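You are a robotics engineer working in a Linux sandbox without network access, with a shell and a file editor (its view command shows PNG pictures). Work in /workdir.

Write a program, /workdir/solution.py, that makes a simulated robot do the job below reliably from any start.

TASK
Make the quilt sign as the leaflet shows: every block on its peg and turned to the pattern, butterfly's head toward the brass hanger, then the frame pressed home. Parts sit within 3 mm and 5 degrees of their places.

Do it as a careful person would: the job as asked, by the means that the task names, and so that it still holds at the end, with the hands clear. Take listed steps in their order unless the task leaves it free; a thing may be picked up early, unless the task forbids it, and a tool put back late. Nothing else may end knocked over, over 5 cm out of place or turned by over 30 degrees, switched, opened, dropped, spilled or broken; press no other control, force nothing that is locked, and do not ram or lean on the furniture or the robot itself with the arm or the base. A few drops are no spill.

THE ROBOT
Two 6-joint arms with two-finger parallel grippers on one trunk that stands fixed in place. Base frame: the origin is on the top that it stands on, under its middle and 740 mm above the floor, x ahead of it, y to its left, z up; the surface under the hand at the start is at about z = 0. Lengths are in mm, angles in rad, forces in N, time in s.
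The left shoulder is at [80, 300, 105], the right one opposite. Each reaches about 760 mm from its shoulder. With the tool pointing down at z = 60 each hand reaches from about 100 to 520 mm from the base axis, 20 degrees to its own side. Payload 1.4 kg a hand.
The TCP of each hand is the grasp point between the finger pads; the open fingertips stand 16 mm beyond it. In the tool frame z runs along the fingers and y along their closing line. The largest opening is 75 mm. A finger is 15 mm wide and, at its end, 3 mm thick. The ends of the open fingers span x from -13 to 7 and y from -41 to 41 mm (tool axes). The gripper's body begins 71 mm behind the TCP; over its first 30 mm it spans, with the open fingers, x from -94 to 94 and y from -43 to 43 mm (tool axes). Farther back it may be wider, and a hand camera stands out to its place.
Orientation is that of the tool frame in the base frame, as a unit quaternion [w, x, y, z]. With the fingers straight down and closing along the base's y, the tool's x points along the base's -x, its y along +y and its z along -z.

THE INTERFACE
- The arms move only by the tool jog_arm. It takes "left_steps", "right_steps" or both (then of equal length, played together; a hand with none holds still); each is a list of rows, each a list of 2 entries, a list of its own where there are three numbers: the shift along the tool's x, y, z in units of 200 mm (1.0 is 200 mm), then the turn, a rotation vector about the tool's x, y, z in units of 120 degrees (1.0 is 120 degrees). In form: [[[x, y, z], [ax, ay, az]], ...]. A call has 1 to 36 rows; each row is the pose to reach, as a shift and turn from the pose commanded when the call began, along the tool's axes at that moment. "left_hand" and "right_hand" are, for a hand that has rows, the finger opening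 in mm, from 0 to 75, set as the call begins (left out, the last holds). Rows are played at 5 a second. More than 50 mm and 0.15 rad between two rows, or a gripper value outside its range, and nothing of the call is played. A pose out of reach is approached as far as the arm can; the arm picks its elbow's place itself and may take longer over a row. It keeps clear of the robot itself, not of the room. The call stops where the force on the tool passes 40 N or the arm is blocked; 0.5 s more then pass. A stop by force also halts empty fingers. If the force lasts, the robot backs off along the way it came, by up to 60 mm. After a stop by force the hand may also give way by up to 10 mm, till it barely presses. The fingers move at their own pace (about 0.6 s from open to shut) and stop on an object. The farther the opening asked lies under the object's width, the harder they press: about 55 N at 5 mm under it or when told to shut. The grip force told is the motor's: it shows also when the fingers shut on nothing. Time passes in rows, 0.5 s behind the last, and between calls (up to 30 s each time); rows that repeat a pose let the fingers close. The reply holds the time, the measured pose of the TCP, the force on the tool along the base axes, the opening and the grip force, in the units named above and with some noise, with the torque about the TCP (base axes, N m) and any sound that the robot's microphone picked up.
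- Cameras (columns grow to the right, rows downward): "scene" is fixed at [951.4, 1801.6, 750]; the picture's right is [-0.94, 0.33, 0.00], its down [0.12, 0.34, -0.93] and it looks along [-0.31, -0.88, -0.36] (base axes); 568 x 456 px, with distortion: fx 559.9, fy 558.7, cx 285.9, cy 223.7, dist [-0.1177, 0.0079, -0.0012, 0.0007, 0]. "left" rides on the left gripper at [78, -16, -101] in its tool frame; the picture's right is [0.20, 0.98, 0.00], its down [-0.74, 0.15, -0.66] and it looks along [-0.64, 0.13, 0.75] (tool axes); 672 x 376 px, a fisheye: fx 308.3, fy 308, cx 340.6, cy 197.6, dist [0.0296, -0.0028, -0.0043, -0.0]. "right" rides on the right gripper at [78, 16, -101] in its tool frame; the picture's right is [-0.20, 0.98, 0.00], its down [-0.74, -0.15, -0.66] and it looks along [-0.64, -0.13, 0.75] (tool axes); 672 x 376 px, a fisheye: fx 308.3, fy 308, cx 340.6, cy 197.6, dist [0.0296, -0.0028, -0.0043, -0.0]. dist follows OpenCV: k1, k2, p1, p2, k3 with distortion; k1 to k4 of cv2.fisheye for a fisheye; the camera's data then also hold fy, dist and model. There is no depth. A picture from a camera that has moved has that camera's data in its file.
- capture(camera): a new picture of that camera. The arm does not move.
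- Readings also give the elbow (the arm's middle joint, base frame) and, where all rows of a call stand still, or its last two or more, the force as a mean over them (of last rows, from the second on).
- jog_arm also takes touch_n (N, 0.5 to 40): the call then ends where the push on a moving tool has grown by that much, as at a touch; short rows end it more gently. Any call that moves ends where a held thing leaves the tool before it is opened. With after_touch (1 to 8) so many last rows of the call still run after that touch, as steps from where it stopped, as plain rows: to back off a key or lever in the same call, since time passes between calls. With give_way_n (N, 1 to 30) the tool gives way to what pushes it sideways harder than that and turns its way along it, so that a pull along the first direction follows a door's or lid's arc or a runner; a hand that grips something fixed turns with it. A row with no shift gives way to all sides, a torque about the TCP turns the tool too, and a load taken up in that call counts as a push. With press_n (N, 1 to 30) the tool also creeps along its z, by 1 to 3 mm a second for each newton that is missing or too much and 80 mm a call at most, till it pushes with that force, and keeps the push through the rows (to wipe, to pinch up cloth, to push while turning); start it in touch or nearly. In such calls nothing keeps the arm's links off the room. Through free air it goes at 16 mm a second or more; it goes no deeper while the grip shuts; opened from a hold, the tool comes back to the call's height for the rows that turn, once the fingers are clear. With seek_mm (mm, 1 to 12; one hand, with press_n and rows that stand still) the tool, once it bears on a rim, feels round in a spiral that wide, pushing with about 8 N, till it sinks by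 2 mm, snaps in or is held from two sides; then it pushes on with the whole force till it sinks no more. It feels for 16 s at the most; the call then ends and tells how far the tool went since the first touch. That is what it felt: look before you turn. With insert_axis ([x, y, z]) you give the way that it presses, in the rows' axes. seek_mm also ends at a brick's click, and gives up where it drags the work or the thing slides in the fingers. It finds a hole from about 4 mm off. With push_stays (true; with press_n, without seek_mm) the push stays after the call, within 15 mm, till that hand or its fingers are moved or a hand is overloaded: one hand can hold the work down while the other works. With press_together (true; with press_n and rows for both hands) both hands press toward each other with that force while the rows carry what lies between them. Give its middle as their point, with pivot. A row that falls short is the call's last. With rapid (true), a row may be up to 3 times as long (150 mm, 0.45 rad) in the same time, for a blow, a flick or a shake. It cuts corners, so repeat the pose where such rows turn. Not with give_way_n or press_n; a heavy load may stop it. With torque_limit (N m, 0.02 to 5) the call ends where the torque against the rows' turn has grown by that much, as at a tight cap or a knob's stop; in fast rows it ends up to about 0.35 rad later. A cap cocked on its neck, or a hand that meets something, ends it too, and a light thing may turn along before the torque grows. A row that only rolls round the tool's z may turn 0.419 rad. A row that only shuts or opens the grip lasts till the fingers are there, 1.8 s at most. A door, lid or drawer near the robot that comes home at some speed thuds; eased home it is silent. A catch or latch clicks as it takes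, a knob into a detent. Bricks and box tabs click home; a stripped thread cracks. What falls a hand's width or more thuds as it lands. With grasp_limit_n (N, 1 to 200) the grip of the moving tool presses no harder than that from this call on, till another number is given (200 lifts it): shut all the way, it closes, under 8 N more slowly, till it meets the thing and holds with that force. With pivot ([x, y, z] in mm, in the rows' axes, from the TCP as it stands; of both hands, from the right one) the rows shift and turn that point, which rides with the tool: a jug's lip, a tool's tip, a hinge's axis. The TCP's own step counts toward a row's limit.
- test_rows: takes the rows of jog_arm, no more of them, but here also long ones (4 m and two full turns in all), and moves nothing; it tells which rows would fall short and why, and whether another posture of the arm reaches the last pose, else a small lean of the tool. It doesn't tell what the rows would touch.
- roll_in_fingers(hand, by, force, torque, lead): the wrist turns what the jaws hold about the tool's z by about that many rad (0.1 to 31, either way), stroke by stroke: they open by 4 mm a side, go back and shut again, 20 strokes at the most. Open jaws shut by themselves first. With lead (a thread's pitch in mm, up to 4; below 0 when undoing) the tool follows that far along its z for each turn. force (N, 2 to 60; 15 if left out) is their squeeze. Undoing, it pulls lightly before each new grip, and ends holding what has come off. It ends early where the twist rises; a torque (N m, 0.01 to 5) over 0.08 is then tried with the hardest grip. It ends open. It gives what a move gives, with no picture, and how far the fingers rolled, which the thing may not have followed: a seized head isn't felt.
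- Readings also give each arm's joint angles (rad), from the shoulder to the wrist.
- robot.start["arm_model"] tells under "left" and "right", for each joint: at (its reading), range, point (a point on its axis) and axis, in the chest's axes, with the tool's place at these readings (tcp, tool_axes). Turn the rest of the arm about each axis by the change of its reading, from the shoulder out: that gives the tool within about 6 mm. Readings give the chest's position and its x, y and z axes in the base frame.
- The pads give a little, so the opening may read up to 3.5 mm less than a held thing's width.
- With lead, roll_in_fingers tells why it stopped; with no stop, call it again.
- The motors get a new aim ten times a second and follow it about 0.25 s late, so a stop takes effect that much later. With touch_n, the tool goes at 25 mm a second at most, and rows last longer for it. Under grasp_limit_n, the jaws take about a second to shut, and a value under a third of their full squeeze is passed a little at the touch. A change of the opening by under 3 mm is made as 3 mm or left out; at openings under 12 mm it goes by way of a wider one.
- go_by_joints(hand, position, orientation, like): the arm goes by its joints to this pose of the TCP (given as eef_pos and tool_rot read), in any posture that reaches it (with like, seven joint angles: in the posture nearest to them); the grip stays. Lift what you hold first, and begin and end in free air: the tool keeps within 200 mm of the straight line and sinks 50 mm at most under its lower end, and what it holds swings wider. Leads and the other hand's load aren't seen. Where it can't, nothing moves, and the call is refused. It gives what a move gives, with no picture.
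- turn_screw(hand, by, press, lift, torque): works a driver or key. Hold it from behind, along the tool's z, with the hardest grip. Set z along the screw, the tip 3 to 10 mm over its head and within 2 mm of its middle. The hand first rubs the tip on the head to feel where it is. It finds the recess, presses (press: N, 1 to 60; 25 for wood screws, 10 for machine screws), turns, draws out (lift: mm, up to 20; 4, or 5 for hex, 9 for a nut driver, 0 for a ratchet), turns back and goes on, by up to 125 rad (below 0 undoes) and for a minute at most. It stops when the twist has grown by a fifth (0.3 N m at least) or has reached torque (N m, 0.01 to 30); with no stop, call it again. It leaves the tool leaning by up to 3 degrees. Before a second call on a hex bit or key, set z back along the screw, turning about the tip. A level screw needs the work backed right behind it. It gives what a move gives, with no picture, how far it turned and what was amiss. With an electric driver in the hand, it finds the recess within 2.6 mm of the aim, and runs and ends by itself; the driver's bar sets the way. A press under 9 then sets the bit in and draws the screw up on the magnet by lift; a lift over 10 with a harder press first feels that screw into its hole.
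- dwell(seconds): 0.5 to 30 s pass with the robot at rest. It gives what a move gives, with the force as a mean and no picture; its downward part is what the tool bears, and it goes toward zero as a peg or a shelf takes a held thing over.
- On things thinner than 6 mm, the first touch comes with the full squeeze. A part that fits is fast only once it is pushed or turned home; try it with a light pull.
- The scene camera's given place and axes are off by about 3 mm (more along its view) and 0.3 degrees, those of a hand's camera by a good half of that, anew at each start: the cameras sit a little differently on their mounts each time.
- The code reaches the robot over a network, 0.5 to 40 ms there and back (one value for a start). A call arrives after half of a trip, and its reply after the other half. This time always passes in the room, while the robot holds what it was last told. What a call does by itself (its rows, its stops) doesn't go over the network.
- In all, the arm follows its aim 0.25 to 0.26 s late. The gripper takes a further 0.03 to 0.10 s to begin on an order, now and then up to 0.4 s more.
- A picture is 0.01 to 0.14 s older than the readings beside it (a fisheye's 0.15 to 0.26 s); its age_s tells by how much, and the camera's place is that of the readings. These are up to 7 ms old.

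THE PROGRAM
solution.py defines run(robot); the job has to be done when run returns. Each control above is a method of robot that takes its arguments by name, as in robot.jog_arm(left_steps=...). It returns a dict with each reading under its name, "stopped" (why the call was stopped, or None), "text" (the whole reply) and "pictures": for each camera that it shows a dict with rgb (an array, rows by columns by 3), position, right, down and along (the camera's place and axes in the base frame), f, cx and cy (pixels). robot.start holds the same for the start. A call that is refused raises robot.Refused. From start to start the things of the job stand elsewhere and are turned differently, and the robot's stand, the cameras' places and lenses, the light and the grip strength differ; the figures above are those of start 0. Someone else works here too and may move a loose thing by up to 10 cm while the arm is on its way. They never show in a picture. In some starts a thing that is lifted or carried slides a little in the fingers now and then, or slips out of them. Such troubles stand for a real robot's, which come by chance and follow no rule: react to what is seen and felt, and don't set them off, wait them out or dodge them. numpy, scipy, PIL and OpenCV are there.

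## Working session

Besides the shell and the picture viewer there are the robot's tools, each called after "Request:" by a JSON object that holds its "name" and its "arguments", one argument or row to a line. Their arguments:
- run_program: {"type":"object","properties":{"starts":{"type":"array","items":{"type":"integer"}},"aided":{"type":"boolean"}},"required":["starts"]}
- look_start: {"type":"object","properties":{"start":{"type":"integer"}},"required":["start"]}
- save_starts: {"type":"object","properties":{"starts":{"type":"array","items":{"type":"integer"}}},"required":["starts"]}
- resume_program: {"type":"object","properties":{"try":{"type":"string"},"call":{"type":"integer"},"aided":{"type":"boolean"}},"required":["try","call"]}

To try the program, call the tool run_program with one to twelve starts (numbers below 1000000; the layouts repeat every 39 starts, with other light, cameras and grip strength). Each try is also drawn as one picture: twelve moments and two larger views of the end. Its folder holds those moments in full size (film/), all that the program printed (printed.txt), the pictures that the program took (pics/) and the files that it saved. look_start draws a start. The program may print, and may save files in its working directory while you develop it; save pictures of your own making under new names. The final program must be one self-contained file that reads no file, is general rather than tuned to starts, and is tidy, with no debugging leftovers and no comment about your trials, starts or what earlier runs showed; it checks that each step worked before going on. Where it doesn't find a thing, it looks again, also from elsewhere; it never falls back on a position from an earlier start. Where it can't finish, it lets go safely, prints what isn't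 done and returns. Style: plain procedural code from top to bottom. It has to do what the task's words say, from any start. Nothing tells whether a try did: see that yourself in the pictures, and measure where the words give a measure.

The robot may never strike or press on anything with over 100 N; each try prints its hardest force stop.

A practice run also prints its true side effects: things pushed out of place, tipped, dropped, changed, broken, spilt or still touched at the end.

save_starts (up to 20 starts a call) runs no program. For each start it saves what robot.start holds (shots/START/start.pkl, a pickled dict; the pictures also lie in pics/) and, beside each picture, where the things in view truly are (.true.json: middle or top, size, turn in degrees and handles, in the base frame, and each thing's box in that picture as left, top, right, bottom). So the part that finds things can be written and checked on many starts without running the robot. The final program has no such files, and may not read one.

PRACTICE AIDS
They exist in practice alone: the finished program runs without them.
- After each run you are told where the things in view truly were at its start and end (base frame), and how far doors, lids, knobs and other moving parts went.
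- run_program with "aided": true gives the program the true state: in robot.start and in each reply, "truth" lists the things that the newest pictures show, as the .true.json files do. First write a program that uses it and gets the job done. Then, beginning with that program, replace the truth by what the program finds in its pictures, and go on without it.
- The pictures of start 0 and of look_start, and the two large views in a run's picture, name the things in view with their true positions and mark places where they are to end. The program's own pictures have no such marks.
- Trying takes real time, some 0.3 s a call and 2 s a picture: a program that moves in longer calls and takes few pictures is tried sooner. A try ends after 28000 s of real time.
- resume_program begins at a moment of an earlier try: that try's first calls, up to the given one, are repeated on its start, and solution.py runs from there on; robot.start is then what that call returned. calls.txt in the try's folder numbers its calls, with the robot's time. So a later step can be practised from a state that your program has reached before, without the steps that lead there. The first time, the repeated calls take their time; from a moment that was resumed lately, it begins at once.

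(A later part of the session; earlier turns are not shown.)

```bash
cd /workdir && cat src/c_arm.py src/d_world.py
```

```text
# ---------------------------------------------------------------- the arms

DOWN = np.diag([-1.0, 1.0, -1.0])
JOINT_LOW = np.array([-2.58, -1.53, 0.04, -1.535, 0.04, -2.058])
JOINT_HIGH = np.array([3.01, 2.05, 3.05, 1.535, 3.10, 2.058])
HOME_JOINTS = np.array([0.0, 0.44, 1.31, 1.41, QUARTER, 0.0])
JOINT_LAG = np.array([8, 14, 13, 13, 13, 11]) / 1000
JOINT_SAG = np.array([0, 1.5, 3.5, -1.5, 0, 0]) / 1000
DITHER = np.outer([1, 1, -0.8, -0.8, 0.6, 0.6, -0.45, -0.45, 0.3, 0.3, -0.15, -0.15, 0, 0],
                  [0.015, 0.02, -0.02, 0.025, 0.025, 0.025])

# The calibration: for each arm six joint offsets, a shift and a lean of its foot; then the board's x, y, yaw.
ARM_TERMS = {"left": slice(0, 11), "right": slice(11, 22)}
BOARD_TERMS = slice(22, 25)
ARM_DOUBT = np.r_[np.array([0.7, 0.5, 0.7, 2.5, 2.5, 2.5]) * DEG, 1.5, 1.5, 1.5, 0.3 * DEG, 0.7 * DEG]


def foot(hand):
    return np.array([60.0, 300.0 * SIDE[hand], 104.9])


def forward(hand, q):
    """The tool's pose for the six joint angles."""
    s, q = SIDE[hand], np.moveaxis(np.asarray(q, float), -1, 0)
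    return (pose(turn(2, -s * q[0]), foot(hand)) @ pose(turn(1, q[1]), [20, 0, 0])
            @ pose(turn(1, q[2] - QUARTER), [0, 0, 264]) @ pose(turn(1, q[3] - QUARTER), [245, 0, 60])
            @ pose(turn(0, s * (q[4] - QUARTER)) @ turn(2, s * q[5]) @ DOWN, [0, 0, -74]) @ flat(44, 0, 166.25))


def backward(hand, T):
    """The six joint angles for a pose of the tool, NaN where it is out of reach."""
    s, R = SIDE[hand], T[..., :3, :3]
    x, y, z = np.moveaxis(T[..., :3, 3] - R @ [44, 0, 166.25] - foot(hand), -1, 0)
    azimuth = np.arctan2(y, x)
    M = turn(2, -azimuth) @ R @ DOWN
    pitch = np.arctan2(M[..., 0, 2], M[..., 2, 2])
    out, up = np.hypot(x, y) - 20 + 74 * np.sin(pitch), z + 74 * np.cos(pitch)
    span, upper, lower = np.hypot(out, up), 264.0, np.hypot(245, 60)
    with np.errstate(invalid="ignore"):
        shoulder = np.arctan2(out, up) - np.arccos((upper ** 2 + span ** 2 - lower ** 2) / (2 * upper * span))
        elbow = np.pi - np.arccos((upper ** 2 + lower ** 2 - span ** 2) / (2 * upper * lower)) + np.arctan2(60, 245)
    return np.stack([-s * azimuth, shoulder, elbow, pitch + np.pi - shoulder - elbow,
                     QUARTER - s * np.arcsin(M[..., 1, 2]), s * np.arctan2(M[..., 1, 0], M[..., 1, 1])], -1)


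def joint_margin(q):
    """How far, in rad, the nearest joint is from its stop or the elbow from being stretched."""
    margins = np.minimum(q - JOINT_LOW, JOINT_HIGH - q).min(-1)
    return np.nan_to_num(np.minimum(margins, (q[..., 2] - 0.45) / 2), nan=-1.0)


def foot_error(hand, terms):
    home = (forward(hand, HOME_JOINTS) - forward(hand, HOME_JOINTS + terms[:6]))[:3, 3]
    return flat(*foot(hand)) @ from_step(np.r_[terms[6:9] + home, terms[9:11], 0]) @ flat(*-foot(hand))


def true_tool(hand, q, calibration):
    terms = calibration[ARM_TERMS[hand]]
    return foot_error(hand, terms) @ forward(hand, q + terms[:6])


def joints_for(job, hand, T):
    terms = job["calibration"][ARM_TERMS[hand]]
    return backward(hand, inverse(foot_error(hand, terms)) @ T) - terms[:6]


def joints_now(job, hand):
    return np.delete(job["reading"][hand + "_joint angles"], 2)


def tool_now(job, hand):
    return true_tool(hand, joints_now(job, hand), job["calibration"])


def gap_now(job, hand):
    return float(job["reading"][hand + "_finger_gap"])


def force_now(job, hand):
    return np.array(job["reading"][hand + "_ft_force"])


def tips_miss(job, hand, T):
    """How far the fingertips are from where this pose of the tool has them: across, and up or down."""
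    miss = apply(tool_now(job, hand), TIP) - apply(T, TIP)
    return np.array([np.hypot(*miss[:2]), abs(miss[2])])


def tool_pose(x, y, z, heading, tilt=0.0):
    """The tool with its fingertips at this place, its front toward the heading, tipped forward by tilt."""
    return pose(turn(2, heading) @ turn(1, -np.asarray(tilt)) @ DOWN, np.stack(np.broadcast_arrays(x, y, z), -1)) @ flat(*-TIP)


def board_pose(calibration):
    x, y, yaw = calibration[BOARD_TERMS]
    return flat(x, y, 0, yaw)


def calibrate(job, hand, q, fit):
    """Kalman update of the calibration from a fit of the board or of a thing that lies flat on the table."""
    def mismatch(calibration):
        seen = true_tool(hand, q, calibration) @ job["mount"][hand] @ fit["pose"]
        return to_step(inverse(board_pose(calibration) if fit["kind"] == "board" else levelled(seen)) @ seen)[told]

    if fit["kind"] == "board":
        told, slack = np.arange(6), spread(0.7, 0.5, 0.12, 0.12)
    else:
        told, slack = np.arange(2, 5), spread(1, 0.5 + 2e-5 * fit["range"] ** 2, 1.0, 1.0)
    noise = (4 * inverse(fit["info"] + 1e-6 * np.eye(6)) + inverse(slack))[np.ix_(told, told)]
    before, doubt = job["calibration"], job["doubt"]
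    estimate = before
    for _ in range(2):
        error = mismatch(estimate)
        H = np.array([mismatch(estimate + 1e-5 * nudge) - error for nudge in np.eye(len(before))]).T / 1e-5
        error, total = error + H @ (before - estimate), H @ doubt @ H.T + noise
        gain = doubt @ H.T @ inverse(total)
        estimate = before - gain @ error
    if error @ inverse(total) @ error < 12 * len(told):
        job["calibration"], job["doubt"] = estimate, doubt - gain @ total @ gain.T
        return True
    return False


def follow(job, hand, joints, gap=None):
    """Plays rows of joint angles. Tells whether they ran to their end."""
    joints = np.clip(joints, JOINT_LOW, JOINT_HIGH)
    for first in range(0, len(joints), 36):
        part = joints[first:first + 36]
        steps = [to_step(T) for T in inverse(forward(hand, job["command"][hand])) @ forward(hand, part)]
        orders = {hand + "_steps": [[(s[:3] / 200).tolist(), (s[3:] / (120 * DEG)).tolist()] for s in steps]}
        if gap is not None:
            orders[hand + "_hand"] = float(gap)
        try:
            job["reading"] = job["robot"].jog_arm(**orders)
        except job["robot"].Refused:
            note("REFUSED")  #D
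            return False
        job["snapped"] |= "snap" in job["reading"]["text"]
        job["command"][hand] = joints_now(job, hand) if job["reading"]["stopped"] else part[-1]
        if job["reading"]["stopped"]:
            return False
    return True


def in_rows(hand, joints, mm, rad):
    """Rows along a way of joint angles, at most so far apart."""
    joints = np.asarray(joints)
    fine = np.vstack([np.linspace(a, b, 20, endpoint=False) for a, b in zip(joints, joints[1:])] + [joints[-1:]])
    T = forward(hand, fine)
    turns = Rotation.from_matrix(T[:-1, :3, :3].transpose(0, 2, 1) @ T[1:, :3, :3]).magnitude()
    length = np.r_[0, np.cumsum(np.maximum(np.linalg.norm(np.diff(T[:, :3, 3], axis=0), axis=1) / mm, turns / rad) + 1e-9)]
    marks = np.linspace(0, length[-1], int(np.ceil(length[-1])) + 1)[1:]
    return np.stack([np.interp(marks, length, angles) for angles in fine.T], -1)

# ---------------------------------------------------------------- what is known of the table

CELL, MAP_CORNER, MAP_SHAPE = 5.0, np.array([-300.0, -900.0]), (260, 360)
MAP_PLACES = MAP_CORNER + CELL * np.moveaxis(np.indices(MAP_SHAPE), 0, -1)
FRAME_SEAT = flat(0, 0, RIM_TOP)
LEVELS, LOW_THINGS, UNSEEN = (0, 20, 45, 65, 85, 110, 140, 180, 230), 45, 300


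def thing_boxes(kind, T):
    if kind != "frame":
        return [box(T, BLOCK_HALF, BLOCK_TOP)]
    half = [(FRAME_HALF - FRAME_INNER) / 2, FRAME_HALF]
    return [box(T @ flat(0, 0, 0, k * QUARTER) @ flat(FRAME_WALL, 0, 0), half, FRAME_TOP) for k in range(4)]


def sign_boxes(job):
    """The board with its cleats and hanger, its pegs, and the parts that are on it."""
    B = board_pose(job["calibration"])
    boxes = [box(B, BOARD_HALF + 18, RIM_TOP + 2), box(B @ flat(0, BOARD_HALF + 18, 0), 18, 5),
             box(B, PITCH + PEG_HALF, PEG_TOP)]
    boxes += [box(B @ T, BLOCK_HALF, BLOCK_TOP) for T in job["placed"].values()]
    boxes += thing_boxes("frame", B @ FRAME_SEAT) if job["frame_on"] else []
    return boxes if job["board_found"] else []


def corners(T, half, margin):
    """Points all over the edges of a box that is widened by the margin."""
    signs = np.array([[x, y, z] for x in (-1, 0, 1) for y in (-1, 0, 1) for z in (-1, 1)])
    return apply(T, signs * (half + [margin, margin, 0]))


def fill_hull(image, points, value):
    cv2.fillConvexPoly(image, cv2.convexHull(np.round(points).astype(np.int32)), float(value))


def held_pose(job):
    """Where the held thing is in its hand's camera frame."""
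    return inverse(job["held"]["grip"] @ job["mount"][job["held"]["hand"]])


def camera_of(job, view):
    return true_tool(view["hand"], view["joints"], job["calibration"]) @ job["mount"][view["hand"]]


def board_seen(job, view):
    """The board's pose as this view shows it, else as it is known."""
    return board_pose(job["calibration"]) if view["board"] is None else camera_of(job, view) @ view["board"]


def take_view(job, hand):
    """Takes a picture, finds the board and the loose blocks in it, and calibrates the arm by them."""
    picture = job["robot"].capture(camera=hand)["pictures"][hand]
    snap(job)  #D
    view = make_view(picture, hand, gap_now(job, hand), job["mount"][hand], job["tint"][hand])
    view.update(hand=hand, joints=joints_now(job, hand), board=None, hiding=[])
    terms = ARM_TERMS[hand]
    job["doubt"][terms, terms] += np.diag(0.04 * ARM_DOUBT) ** 2
    if job["held"]:
        measure_grip(job, view)
        view["hiding"] = thing_boxes(job["held"]["kind"], held_pose(job))
    if not job["board_found"]:
        locate_board(job, view)
    if job["board_found"]:
        guess = inverse(camera_of(job, view)) @ board_pose(job["calibration"])
        hiding = view["hiding"] or (thing_boxes("frame", guess @ FRAME_SEAT) if job["frame_on"] else [])
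        fit = fit_model(view, lambda eye: board_edges(job["placed"], eye), guess, spread(5, 4, 1.5, 2),
                        (6, 4, 2.5, 1.2, 0.7), hiding)
        if fit["share"] < 0.7 and not job["placed"]:
            fit = same_turn(find_board(view, camera_of(job, view), spread(20, 15, 4, 10)), guess) or fit
        fit["kind"] = "board"
        if fit["share"] > 0.7 and fit["count"] >= 45 and calibrate(job, hand, view["joints"], fit):
            view["board"] = fit["pose"]
        note("  board", hand, round(fit["share"], 2), fit["count"], view["board"] is not None, mmdeg(inverse(guess) @ fit["pose"]))  #D
    view["fits"] = []
    for fit in find_blocks(view, camera_of(job, view)):
        in_hand = job["held"] and np.linalg.norm((fit["pose"] - held_pose(job))[:3, 3]) < 30
        if not in_hand and table_around(view, fit["pose"], BLOCK_HALF) > 0.3 and calibrate(job, hand, view["joints"], fit):
            view["fits"].append(fit)
    return view


def same_turn(fit, guess):
    """The fit of a square thing, renamed by quarter turns so that it is turned like the guess."""
    if fit:
        k = round(yaw_of(inverse(fit["pose"]) @ guess) / QUARTER)
        R = np.kron(np.eye(2), turn(2, k * QUARTER))
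        fit.update(pose=fit["pose"] @ flat(0, 0, 0, k * QUARTER), info=R.T @ fit["info"] @ R)
    return fit


def locate_board(job, view):
    fit = find_board(view, camera_of(job, view), spread(20, 15, 4, 10))
    scores = hanger_scores(view, fit["pose"]) if fit else np.zeros(4)
    if scores.max() > 0.12 and np.sort(scores)[-2] < scores.max() / 3:
        B = camera_of(job, view) @ fit["pose"] @ flat(0, 0, 0, scores.argmax() * QUARTER)
        job["calibration"][BOARD_TERMS], job["board_found"] = [B[0, 3], B[1, 3], yaw_of(B)], True


def measure_grip(job, view):
    """Finds how the held thing sits in the fingers now."""
    held = job["held"]
    guess = held_pose(job)
    fit = fit_thing(view, held["kind"], guess, spread(3, 3, 4, 4))
    if not fit["good"] or fit["share"] < 0.8:
        tips = inverse(job["mount"][held["hand"]]) @ flat(*TIP)
        slides = [pose(turn(1, angle * DEG), [x, 0, z]) for angle in (0, -12, 12, -25, 25)
                  for x, z in ((0, 0), (0, 6), (-7, 0), (7, 0))]
        fits = [fit_thing(view, held["kind"], tips @ slide @ inverse(tips) @ guess, spread(5, 5, 8, 8), (6, 4, 2.5, 1.2, 0.7))
                for slide in slides]
        fit = max([fit] + fits, key=merit)
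    held["seen"] = fit["good"]
    note("  grip", round(fit["share"], 2), fit["count"], fit.get("face"), fit["good"], mmdeg(inverse(guess) @ fit["pose"]))  #D
    if fit["good"]:
        held["grip"] = inverse(job["mount"][held["hand"]] @ fit["pose"])


def bare_table_at(view, T, kind):
    """Whether the picture plainly shows the table where this thing was thought to be."""
    points = np.vstack([corners(B, 0.5 * half, 0) for B, half in thing_boxes(kind, T)])
    points = unhidden(points, np.zeros(3), view["hiding"])
    pixels = project(view, points) if len(points) else np.full((1, 2), -1.0)
    table = sample(view["table"], pixels)[sample(view["clear"], pixels) > 0.5]
    return len(table) >= 9 and table.mean() > 0.6 and np.linalg.norm(T[:3, 3]) < 480


def find_missing(job, view, camera):
    """A fit of the thing that left the fingers and may have come to lie on the sign or askew, or None."""
    kind, last = job["missing"]["kind"], job["missing"]["pose"]
    seated = [inverse(camera) @ board_seen(job, view) @ T for T in job["placed"].values()]
    known = seated + [inverse(camera) @ t["measured"] for t in job["loose"] if t["kind"] == kind]
    unexplained = dict(view, clear=view["clear"].copy())
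    if kind == "frame":
        guesses = [T for z in (15, 35) for T in frame_guesses(view, camera, z)[:1]]
    else:
        for T, slot in zip(seated, job["placed"]):
            if PATTERN[slot][0] == kind:
                paint = np.array([[1, 1, 0], [-1, 1, 0], [1, -1, 0]]) * BLOCK_HALF + [0, 0, BLOCK_TOP]
                fill_hull(unexplained["clear"], project(view, apply(T, paint)), 0)
        guesses = [T for z in (10, 33) for T in block_guesses(unexplained, camera, kind, z)]
    boxes = [box(T, BLOCK_HALF - 2, BLOCK_TOP - 2) for T in seated]
    fits = [fit for T in [last] + guesses if apart(T, last) < 200 for fit in fit_askew(view, kind, inverse(camera) @ T, boxes)]
    fits = [f for f in fits if f["good"] and f["share"] > 0.72 and f["range"] < 350
            and all(np.linalg.norm((f["pose"] - T)[:3, 3]) > 12 for T in known if kind != "frame")]
    note("  MISSING", kind, len(guesses), [(round(f["share"], 2), f["count"], mmdeg(camera @ f["pose"])) for f in sorted(fits, key=merit)[-2:]])  #D
    return max(fits, key=merit, default=None)


def note_things(job, view):
    """Brings the list of loose things and the height map up to date. Marks the things that this view shows."""
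    camera = camera_of(job, view)
    fits = list(view["fits"])
    if not job["frame_on"] and not (job["held"] and job["held"]["kind"] == "frame"):
        fits += filter(None, [find_frame(view, camera)])
    for thing in job["loose"]:
        thing["seen"] = False
    for fit in fits:
        T, near = camera @ fit["pose"], 35 + 0.05 * fit["range"] if fit["kind"] != "frame" else np.inf
        matches = [t for t in job["loose"] if t["kind"] == fit["kind"] and apart(t["pose"], T) < near]
        thing = min(matches, key=lambda t: apart(t["pose"], T), default=None) or add_thing(job, fit["kind"], T)
        record(thing, camera, same_turn(fit, inverse(camera) @ thing["pose"]) if fit["kind"] == "frame" else fit)
    for thing in [t for t in job["loose"] if not t["seen"]]:
        guess = inverse(camera) @ thing["pose"]
        if np.linalg.norm(guess[:3, 3]) < 330:
            prior = spread(8, 5, 6, 4) if thing["askew"] else spread(8, 1, 0.5, 4)
            fit = fit_thing(view, thing["kind"], guess, prior, (8, 5, 2.5, 1.2, 0.7), view["hiding"])
            if fit["good"]:
                record(thing, camera, fit, thing["askew"])
        if not thing["seen"] and bare_table_at(view, guess, thing["kind"]):
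            forget(job, thing)
    fit = find_missing(job, view, camera) if job["missing"] else None
    if fit:
        record(add_thing(job, fit["kind"], camera @ fit["pose"]), camera, fit, True)
    carve(job, view, camera)


def add_thing(job, kind, T):
    """Enters a loose thing, which may be the one that was missing."""
    thing = {"kind": kind, "pose": T, "range": np.inf, "moves": 0}
    if job["missing"] and job["missing"]["kind"] == kind and apart(job["missing"]["pose"], T) < 200:
        thing["moves"], job["missing"] = job["missing"]["moves"], None
    job["loose"].append(thing)
    return thing


def record(thing, camera, fit, may_lean=False):
    T = camera @ fit["pose"]
    askew = may_lean and (T[2, 3] > 6 or lean_of(T) > (2.5 if thing["kind"] == "frame" else 7) * DEG)
    if fit["range"] < max(thing["range"], 260) or apart(T, thing["pose"]) > 12 + 0.04 * fit["range"]:
        thing.update(pose=T if askew else levelled(T), range=fit["range"])
    thing.update(seen=True, askew=askew, measured=T if askew else levelled(T, T[2, 3]))


def forget(job, thing):
    job["loose"] = [t for t in job["loose"] if t is not thing]


def mark_missing(job, kind, T, moves=0):
    job["missing"] = {"kind": kind, "pose": T, "moves": moves}


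def carve(job, view, camera):
    """Lowers the height map wherever the view looks past a place onto the table or a known low thing."""
    table = view["table"].copy()
    low = table.copy()
    boxes = sign_boxes(job) if view["board"] is not None else []
    boxes += [b for t in job["loose"] if t["seen"] for b in thing_boxes(t["kind"], t["pose"])]
    for T, half in boxes:
        fill_hull(low, project(view, corners(inverse(camera) @ T, half, 10)), 1)
    clear = view["clear"].copy()
    for T, half in view["hiding"]:
        fill_hull(clear, project(view, corners(T, half, 3)), 0)
    table, low = (cv2.erode((cv2.blur(mask, (3, 3)) > 0.5) * clear, np.ones((5, 5), np.uint8)) for mask in (table, low))
    near = np.linalg.norm(MAP_PLACES - camera[:2, 3], axis=-1) < 700
    for level in LEVELS:
        cells = near & (job["heights"] > level)
        if cells.any() and level < camera[2, 3] - 30:
            points = np.c_[MAP_PLACES[cells], np.full(cells.sum(), level)]
            u, v = np.round(project(view, apply(inverse(camera), points))).astype(int).T
            mask = low if level >= LOW_THINGS else table
            passed = mask[v.clip(0, mask.shape[0] - 1), u.clip(0, mask.shape[1] - 1)] > 0.5
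            job["heights"][cells] = np.where(passed, level, job["heights"][cells])


def look(job, hand):
    view = take_view(job, hand)
    note_things(job, view)
    return view


def draw_boxes(boxes, margin):
    heights = np.zeros(MAP_SHAPE, np.float32)
    for T, half in sorted(boxes, key=lambda b: b[0][2, 3] + b[1][2]):
        points = corners(T, half, margin)
        fill_hull(heights, ((points[:, :2] - MAP_CORNER) / CELL)[:, ::-1], points[:, 2].max())
    return heights


def loose_boxes(job, without=None):
    return [b for t in job["loose"] if t is not without for b in thing_boxes(t["kind"], t["pose"])]


def ground(job):
    """The height of all that the hands must keep clear of."""
    tall = np.where(job["heights"] > LOW_THINGS, job["heights"], 0).astype(np.float32)
    tall = cv2.dilate(cv2.morphologyEx(tall, cv2.MORPH_OPEN, np.ones((3, 3), np.uint8)), np.ones((5, 5), np.uint8))
    return np.maximum(tall, draw_boxes(sign_boxes(job) + loose_boxes(job), 2))


def free_room(job, thing):
    """For each cell of the map, how far bare table reaches all round it once the thing is out of the way."""
    bare = job["heights"] == 0
    if "pose" in thing:
        bare |= draw_boxes(thing_boxes(thing["kind"], thing["pose"]), 25) > 0
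    bare = cv2.morphologyEx(bare.astype(np.uint8), cv2.MORPH_CLOSE, np.ones((3, 3), np.uint8))
    bare[draw_boxes(sign_boxes(job) + loose_boxes(job, thing), 2) > 0] = 0
    return CELL * cv2.distanceTransform(bare, cv2.DIST_L2, 5)


def at_places(heights, places):
    i, j = np.moveaxis(np.round((places[..., :2] - MAP_CORNER) / CELL).astype(int), -1, 0)
    return heights[i.clip(0, MAP_SHAPE[0] - 1), j.clip(0, MAP_SHAPE[1] - 1)]
```

```bash
cd /workdir && cat src/e_plan.py src/f_move.py
```

```text
# ---------------------------------------------------------------- planning

OPENING = {"block": 72.0, "frame": 44.0}
GRIP_DEPTH = {"block": 7.0, "frame": 17.0}
DROOP = {"block": 6.0, "frame": 22.0}
TILTS = np.array([0, 10, 20, 30, 38, 45]) * DEG
TILT_COST = {"table": [0, 0.3, 0.8, 1.5, 4, 9], "block": [0, 3, 8, 16, 50, 100], "frame": [0, 0.5, 1.5, 3, 10, 30]}


def sort_of(kind):
    return "frame" if kind == "frame" else "block"


def hand_points(hand, gap):
    """Points over the outside of the fingers, the gripper, its camera and the wrist, in the tool frame."""
    fingers = [[x, s * (gap / 2 + out), z] for s in (-1, 1) for xs, out, z in
               (((-7, 5), 3, 15), ((-24, 7), 5, -4), ((-50, -20, 7), 12, -33), ((-62, -25, 8), 24, -55)) for x in xs]
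    body = [[x, y, -71] for x in (-94, 50, 94) for y in (-43, 0, 43)] + [[x, y, -80] for x in (-55, 5) for y in (-70, 70)]
    camera = [[105, y - 16 * SIDE[hand], -105] for y in (-30, 30)]
    return np.array(fingers + body + camera + [[-90, 0, -170], [-44, -45, -170], [-44, 45, -170]], float)


def crowding(heights, T, points, clearance):
    """How many of these points, for each pose, lie in or just over something."""
    places = T[..., None, :3, 3] + np.einsum("...ij,nj->...ni", T[..., :3, :3], points)
    return np.clip((at_places(heights, places) + clearance - places[..., 2]) / 10, 0, 1).sum(-1)


def pose_cost(job, hand, T, heights, gap):
    """How awkward it is for the hand to come down to these poses; infinite where it can't."""
    q = joints_for(job, hand, T)
    margin = np.minimum(joint_margin(q), joint_margin(joints_for(job, hand, flat(0, 0, 25) @ T)))
    cost = np.full(margin.shape, np.inf)
    ok = margin > 0.02
    cost[ok] = (3 * np.clip(1 - margin[ok] / 0.12, 0, 1) + 0.2 * abs(q[ok][:, 5]) + 8 * np.clip(-q[ok][:, 1] - 0.25, 0, 1)
                + 3 * crowding(heights, T[ok], hand_points(hand, gap), 4))
    for failed in job["failed"]:
        cost += 3 * ((abs(T - failed)[..., :3, 3].max(-1) < 15) & (abs(T - failed)[..., :3, :3].max((-1, -2)) < 0.12))
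    return cost


def grip_choices(kind):
    """Tool poses in the thing's frame, and what each costs for a move on the table and for one onto the board."""
    sort, grips, costs = sort_of(kind), [], []
    for tilt, on_table, on_board in zip(TILTS, TILT_COST["table"], TILT_COST[sort]):
        if sort == "frame":
            for along in (0, -25, 25, -50, 50):
                for heading in (-QUARTER, QUARTER):
                    grips.append(tool_pose(FRAME_WALL, along, FRAME_TOP - GRIP_DEPTH[sort], heading, tilt))
                    costs.append((on_table + (along / 40) ** 2, on_board + (along / 28) ** 2))
            continue
        grips.append(tool_pose(0, 0, BLOCK_TOP - GRIP_DEPTH[sort], 0, tilt))
        costs.append((on_table, on_board))
        if tilt > 25 * DEG:
            for skew, lean, extra in ((12, 0, 2), (-12, 0, 2), (12, 9, 6), (-12, -9, 6)):
                tips = pose(turn(0, lean * DEG), [0, 0, BLOCK_TOP - GRIP_DEPTH[sort]])
                grips.append(tips @ tool_pose(0, 0, 0, skew * DEG, tilt))
                costs.append((on_table + extra, np.inf))
    quarters = pose(turn(2, np.arange(4) * QUARTER), np.zeros(3))
    return (quarters[:, None] @ np.array(grips)).reshape(-1, 4, 4), np.tile(costs, (4, 1))


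def table_spots(job, thing):
    """Poses on bare table where the thing could be set down, and what their narrowness costs."""
    needed, wanted, every = (134, 150, 5) if thing["kind"] == "frame" else (46, 75, 5)
    room, places = free_room(job, thing)[::every, ::every], MAP_PLACES[::every, ::every]
    reach = np.min([np.linalg.norm(places - foot(hand)[:2], axis=-1) for hand in HANDS], 0)
    ok = (room > needed) & (reach > 180) & (reach < 540) & (places[..., 0] > 90) & (abs(places[..., 1]) < 480)
    yaws = np.arange(0, 90 if thing["kind"] == "frame" else 360, 30) * DEG
    spots = pose(turn(2, yaws), np.c_[places[ok], np.zeros(ok.sum())][:, None]).reshape(-1, 4, 4)
    return spots, np.repeat(2 * np.clip((wanted - room[ok]) / (wanted - needed), 0, 1), len(yaws))


def plan_move(job, things, goals):
    """The best next move that brings one of the things toward one of the goals: straight there, or else
    to a spot on the table where a hand can take it anew. None where there is no way."""
    heights, gap = ground(job), OPENING[sort_of(things[0]["kind"])]
    grips, costs = grip_choices(things[0]["kind"])
    put = np.array([pose_cost(job, hand, flat(0, 0, 10) @ goals[:, None] @ grips, heights, gap) for hand in HANDS]) + costs[:, 1]
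    picks = [np.array([pose_cost(job, hand, t["pose"] @ grips, heights, gap) for hand in HANDS]) for t in things]
    best = {"cost": np.inf}
    for thing, pick in zip(things, picks):
        total = pick[:, None] + put + apart(thing["pose"], goals[0]) / 300
        h, goal, g = np.unravel_index(total.argmin(), total.shape)
        if total.min() < best["cost"]:
            best = {"cost": total.min(), "thing": thing, "hand": HANDS[h], "grip": grips[g], "goal": goals[goal], "direct": True}
    for thing, pick in zip(things, picks):
        detour = 4 + 8 * thing["moves"] + pick.min()
        spots, narrow = table_spots(job, thing) if detour + put.min() < best["cost"] else ([], [])
        if len(spots):
            via = np.full((len(HANDS), len(spots), len(grips)), np.inf)
            for h, hand in enumerate(HANDS):
                useful = (pick[h] + costs[:, 0] < (pick + costs[:, 0]).min() + 6) | (put[h].min(0) < put.min() + 6)
                via[h][:, useful] = pose_cost(job, hand, spots[:, None] @ grips[useful], heights, gap)
            way = sum(np.linalg.norm(spots[:, :2, 3] - T[:2, 3], axis=1) for T in (thing["pose"], goals[0]))
            onward = np.minimum((via + put.min(1)[:, None]).min((0, 2)), 200) + narrow + way / 300
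            total = (pick + costs[:, 0])[:, None] + via + onward[:, None] + detour - pick.min()
            h, spot, g = np.unravel_index(total.argmin(), total.shape)
            if total.min() < best["cost"]:
                best = {"cost": total.min(), "thing": thing, "hand": HANDS[h], "grip": grips[g], "goal": spots[spot], "direct": False}
    return best if np.isfinite(best["cost"]) else None


def raised(job, hand, T, rise, pull=0.0):
    """Joint angles with the tool higher by rise, drawn in toward its foot by pull or as far as its reach demands."""
    inward = foot(hand)[:2] - T[:2, 3]
    radius = np.linalg.norm(inward)
    pulls = np.minimum(pull + np.arange(0, 300, 5), max(radius - 190, 0))
    rises = np.r_[np.arange(rise, 0, -10), 0]
    shifts = np.array([[*(inward * p / radius), r] for r in rises for p in pulls])
    q = joints_for(job, hand, pose(np.eye(3), shifts) @ T)
    ok = joint_margin(q) > 0.01
    return q[ok.argmax()] if ok.any() else np.nan_to_num(q[joint_margin(q).argmax()])


def level_way(hand, a, b):
    """Joint angles from a to b along which the tool's height changes evenly."""
    q = np.linspace(a, b, 13)
    T = forward(hand, q)
    T[:, 2, 3] = np.linspace(T[0, 2, 3], T[-1, 2, 3], len(T))
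    level = backward(hand, T)
    return np.where((joint_margin(level) > 0)[:, None], level, q)


def plan_way(job, hand, goal):
    """The way of joint angles to the goal that keeps best clear of things, and low while something is held."""
    start, points = job["command"][hand], hand_points(hand, gap_now(job, hand))
    heights, clearance = np.maximum(ground(job), BLOCK_TOP), 12 + 10 * min(job["knocks"], 3)
    if job["held"]:
        sagging = flat(0, 0, -DROOP[sort_of(job["held"]["kind"])])
        boxes = thing_boxes(job["held"]["kind"], inverse(job["held"]["grip"]) @ sagging)
        points = np.vstack([points] + [corners(T, half, 4)[::2] for T, half in boxes])
    ends = [true_tool(hand, q, job["calibration"]) for q in (start, goal)]
    best = (np.inf, None)
    for level in (0, 60, 80, 100, 140):
        for pull in (0, 70, 160, 300):
            tops = [raised(job, hand, T, max(level - apply(T, TIP)[2], 0), pull) for T in ends]
            stations = [start] + tops + [goal]
            way = np.vstack([level_way(hand, a, b) for a, b in zip(stations, stations[1:])])
            T = true_tool(hand, in_rows(hand, way, 15, 0.08), job["calibration"])
            cost = 5 * crowding(heights, T, points, clearance).sum() + len(T) * (0.1 + (0.003 if job["held"] else 0) * T[:, 2, 3].mean())
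            best = min(best, (cost, way), key=lambda option: option[0])
    note("  way cost", round(best[0], 1))  #D
    return best[1]

# ---------------------------------------------------------------- moving a hand

def go_to_joints(job, hand, q):
    """Goes to these joint angles in a way that also fixes what the arm is commanded to."""
    T = forward(hand, q)
    x, y, z, w = Rotation.from_matrix(T[:3, :3]).as_quat()
    try:
        job["reading"] = job["robot"].go_by_joints(hand=hand, position=T[:3, 3].tolist(), orientation=[w, x, y, z],
                                                   like=np.insert(q, 2, 0).tolist())
        job["command"][hand] = joints_now(job, hand) if job["reading"]["stopped"] else q
    except job["robot"].Refused:
        job["command"][hand] = joints_now(job, hand)


def travel(job, hand, goal, gap=None):
    """Takes the hand through free air to these joint angles, and back where it catches. Tells whether it got there."""
    start, way = job["command"][hand], plan_way(job, hand, goal)
    rows = in_rows(hand, way, 22, 0.1) if job["held"] else in_rows(hand, way, 38, 0.135)
    job["bias"][hand] = -JOINT_SAG
    arrived = follow(job, hand, np.vstack([rows, [goal] * 2]), gap)
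    report(job, hand, "travel", true_tool(hand, goal, job["calibration"]))  #D
    if arrived and abs(joints_now(job, hand) - goal).max() > 0.07:
        if np.linalg.norm(force_now(job, hand)) < 13:
            note("RESYNC")  #D
            go_to_joints(job, hand, goal)
        else:
            note("CAUGHT")  #D
            follow(job, hand, np.vstack([rows[::-1], [start] * 2]))
            arrived = False
    job["knocks"] += not arrived and (not job["held"] or still_held(job))
    return arrived


def park(job, hand):
    """Draws the hand in and turns it outward, out of the other one's way."""
    azimuths = SIDE[hand] * np.array([45, 30, 60, 15]) * DEG
    T = tool_pose(*(foot(hand)[:2, None] + 200 * np.array([np.cos(azimuths), np.sin(azimuths)])), 140, azimuths)
    choice = crowding(ground(job), T, hand_points(hand, 75), 15).argmin()
    return any(travel(job, hand, raised(job, hand, T[choice], 0), 75) for _ in range(3))


def use_hand(job, hand):
    if job["working"] not in (None, hand):
        park(job, job["working"])
    job["working"] = hand


def move(job, hand, T, mm=12, shake=False, gap=None):
    """A short straight move to this pose, with the joints' friction led ahead of or shaken out."""
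    start, goal = job["command"][hand], joints_for(job, hand, T) + job["bias"][hand]
    if not np.isfinite(goal).all():
        return False
    lead = JOINT_LAG * np.clip((goal - joints_now(job, hand)) / 0.02, -1, 1)
    rows = in_rows(hand, level_way(hand, start, goal), mm, 0.1) + lead
    stiffer = np.interp(goal[2], [0.8, 1.5], [1.6, 1.0])
    ending = goal + DITHER * [1, stiffer, stiffer, 1, 1, 1] if shake else [goal + lead, goal]
    moved = follow(job, hand, np.vstack([rows, ending]), gap)
    report(job, hand, "move", T)  #D
    return moved


def settle(job, hand, T, across, up):
    """Brings the fingertips to within these distances of the pose in free air, and learns how the joints sag there."""
    for _ in range(3):
        if not move(job, hand, T, shake=True):
            return False
        off = tips_miss(job, hand, T)
        if np.linalg.norm(off) > 25:
            return False
        miss = joints_now(job, hand) - joints_for(job, hand, T)
        job["bias"][hand] = np.clip(job["bias"][hand] - (0.8 if np.linalg.norm(off) > 6 else 0.4) * miss, -0.04, 0.04)
        if (off < [across, up]).all():
            break
    return True


def set_fingers(job, hand, gap):
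    follow(job, hand, [job["command"][hand]] * 4, gap)
    report(job, hand, "fingers", tool_now(job, hand))  #D


def rise(job, hand, by, gap=None):
    """Lifts the hand straight up from where it is."""
    T = tool_now(job, hand)
    stations = [job["command"][hand]] + [raised(job, hand, T, height) + job["bias"][hand] for height in (min(by, 25), by)]
    risen = follow(job, hand, np.vstack([in_rows(hand, stations, 10, 0.1), stations[-1:] * 2]), gap)
    report(job, hand, "rise", flat(0, 0, by) @ T)  #D
    return risen


# ---------------------------------------------------------------- looking round

def look_out(job, hand, azimuth, radius, height):
    """Turns the hand's camera to a part of the table. Tells whether the hand got there."""
    azimuth = SIDE[hand] * azimuth * DEG
    T = tool_pose(foot(hand)[0] + radius * np.cos(azimuth), foot(hand)[1] + radius * np.sin(azimuth), height, azimuth)
    if radius > 250 and crowding(ground(job), T, hand_points(hand, 75), 15) > 0:
        return False
    use_hand(job, hand)
    return travel(job, hand, raised(job, hand, T, 0), 75)


def looks_at(job, place, count):
    """Gives one view after another of this place, each from another side."""
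    headings, tilts, backs = (a.ravel() for a in np.meshgrid(np.arange(0, 360, 20) * DEG, TILTS[::2], (0, 60)))
    T = tool_pose(place[0] - backs * np.cos(headings), place[1] - backs * np.sin(headings), 105, headings, tilts)
    costs = np.array([pose_cost(job, hand, T, ground(job), 75) + 2 * (hand != job["working"]) for hand in HANDS])
    costs += 4 * tilts + backs / 30
    for _ in range(count):
        h, k = np.unravel_index(costs.argmin(), costs.shape)
        if costs[h, k] > 20:
            return
        costs += 6 * np.clip(1 - abs(wrap(headings - headings[k])) / QUARTER, 0, 1)
        use_hand(job, HANDS[h])
        travel(job, HANDS[h], raised(job, HANDS[h], T[k], 0), 75)
        yield look(job, HANDS[h])


def survey(job):
    """Sweeps both cameras over the table, and only then reads the views, with the arms calibrated by all of them."""
    views = []
    for hand in HANDS:
        for azimuth in (30, -5, -40, -75):
            look_out(job, hand, azimuth, 210, 155)
            views.append(take_view(job, hand))
    for view in views:
        note_things(job, view)


def search(job, found):
    """Looks from one place after another until found() holds."""
    for radius, height, azimuths in ((210, 155, (-58, -22, 12)), (340, 110, (-65, -40, -15, 10, 35)),
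                                     (190, 150, (-105, -80, -45, -10, 25, 60))):
        for hand in sorted(HANDS, key=lambda h: h != job["working"]):
            for azimuth in azimuths:
                if found():
                    return True
                note("SEARCH")  #D
                if look_out(job, hand, azimuth, radius, height):
                    look(job, hand)
    return found()


def all_known(job, kind):
    wanted = [PATTERN[slot][0] for slot in PATTERN if slot not in job["placed"]] + ["frame"]
    return sum(t["kind"] == kind for t in job["loose"]) >= wanted.count(kind)


def find_things(job, kind):
    """The loose things of this kind, looked for where none is known. One that lies askew comes before all others."""
    of_kind = lambda: [t for t in job["loose"] if t["kind"] == kind]
    if job["missing"]:
        for _ in looks_at(job, job["missing"]["pose"][:2, 3], 5):
            if not job["missing"]:
                break
        search(job, lambda: not job["missing"] or all_known(job, kind))
        job["missing"] = None
    search(job, of_kind)
    return [t for t in of_kind() if t["askew"]] or of_kind()
```

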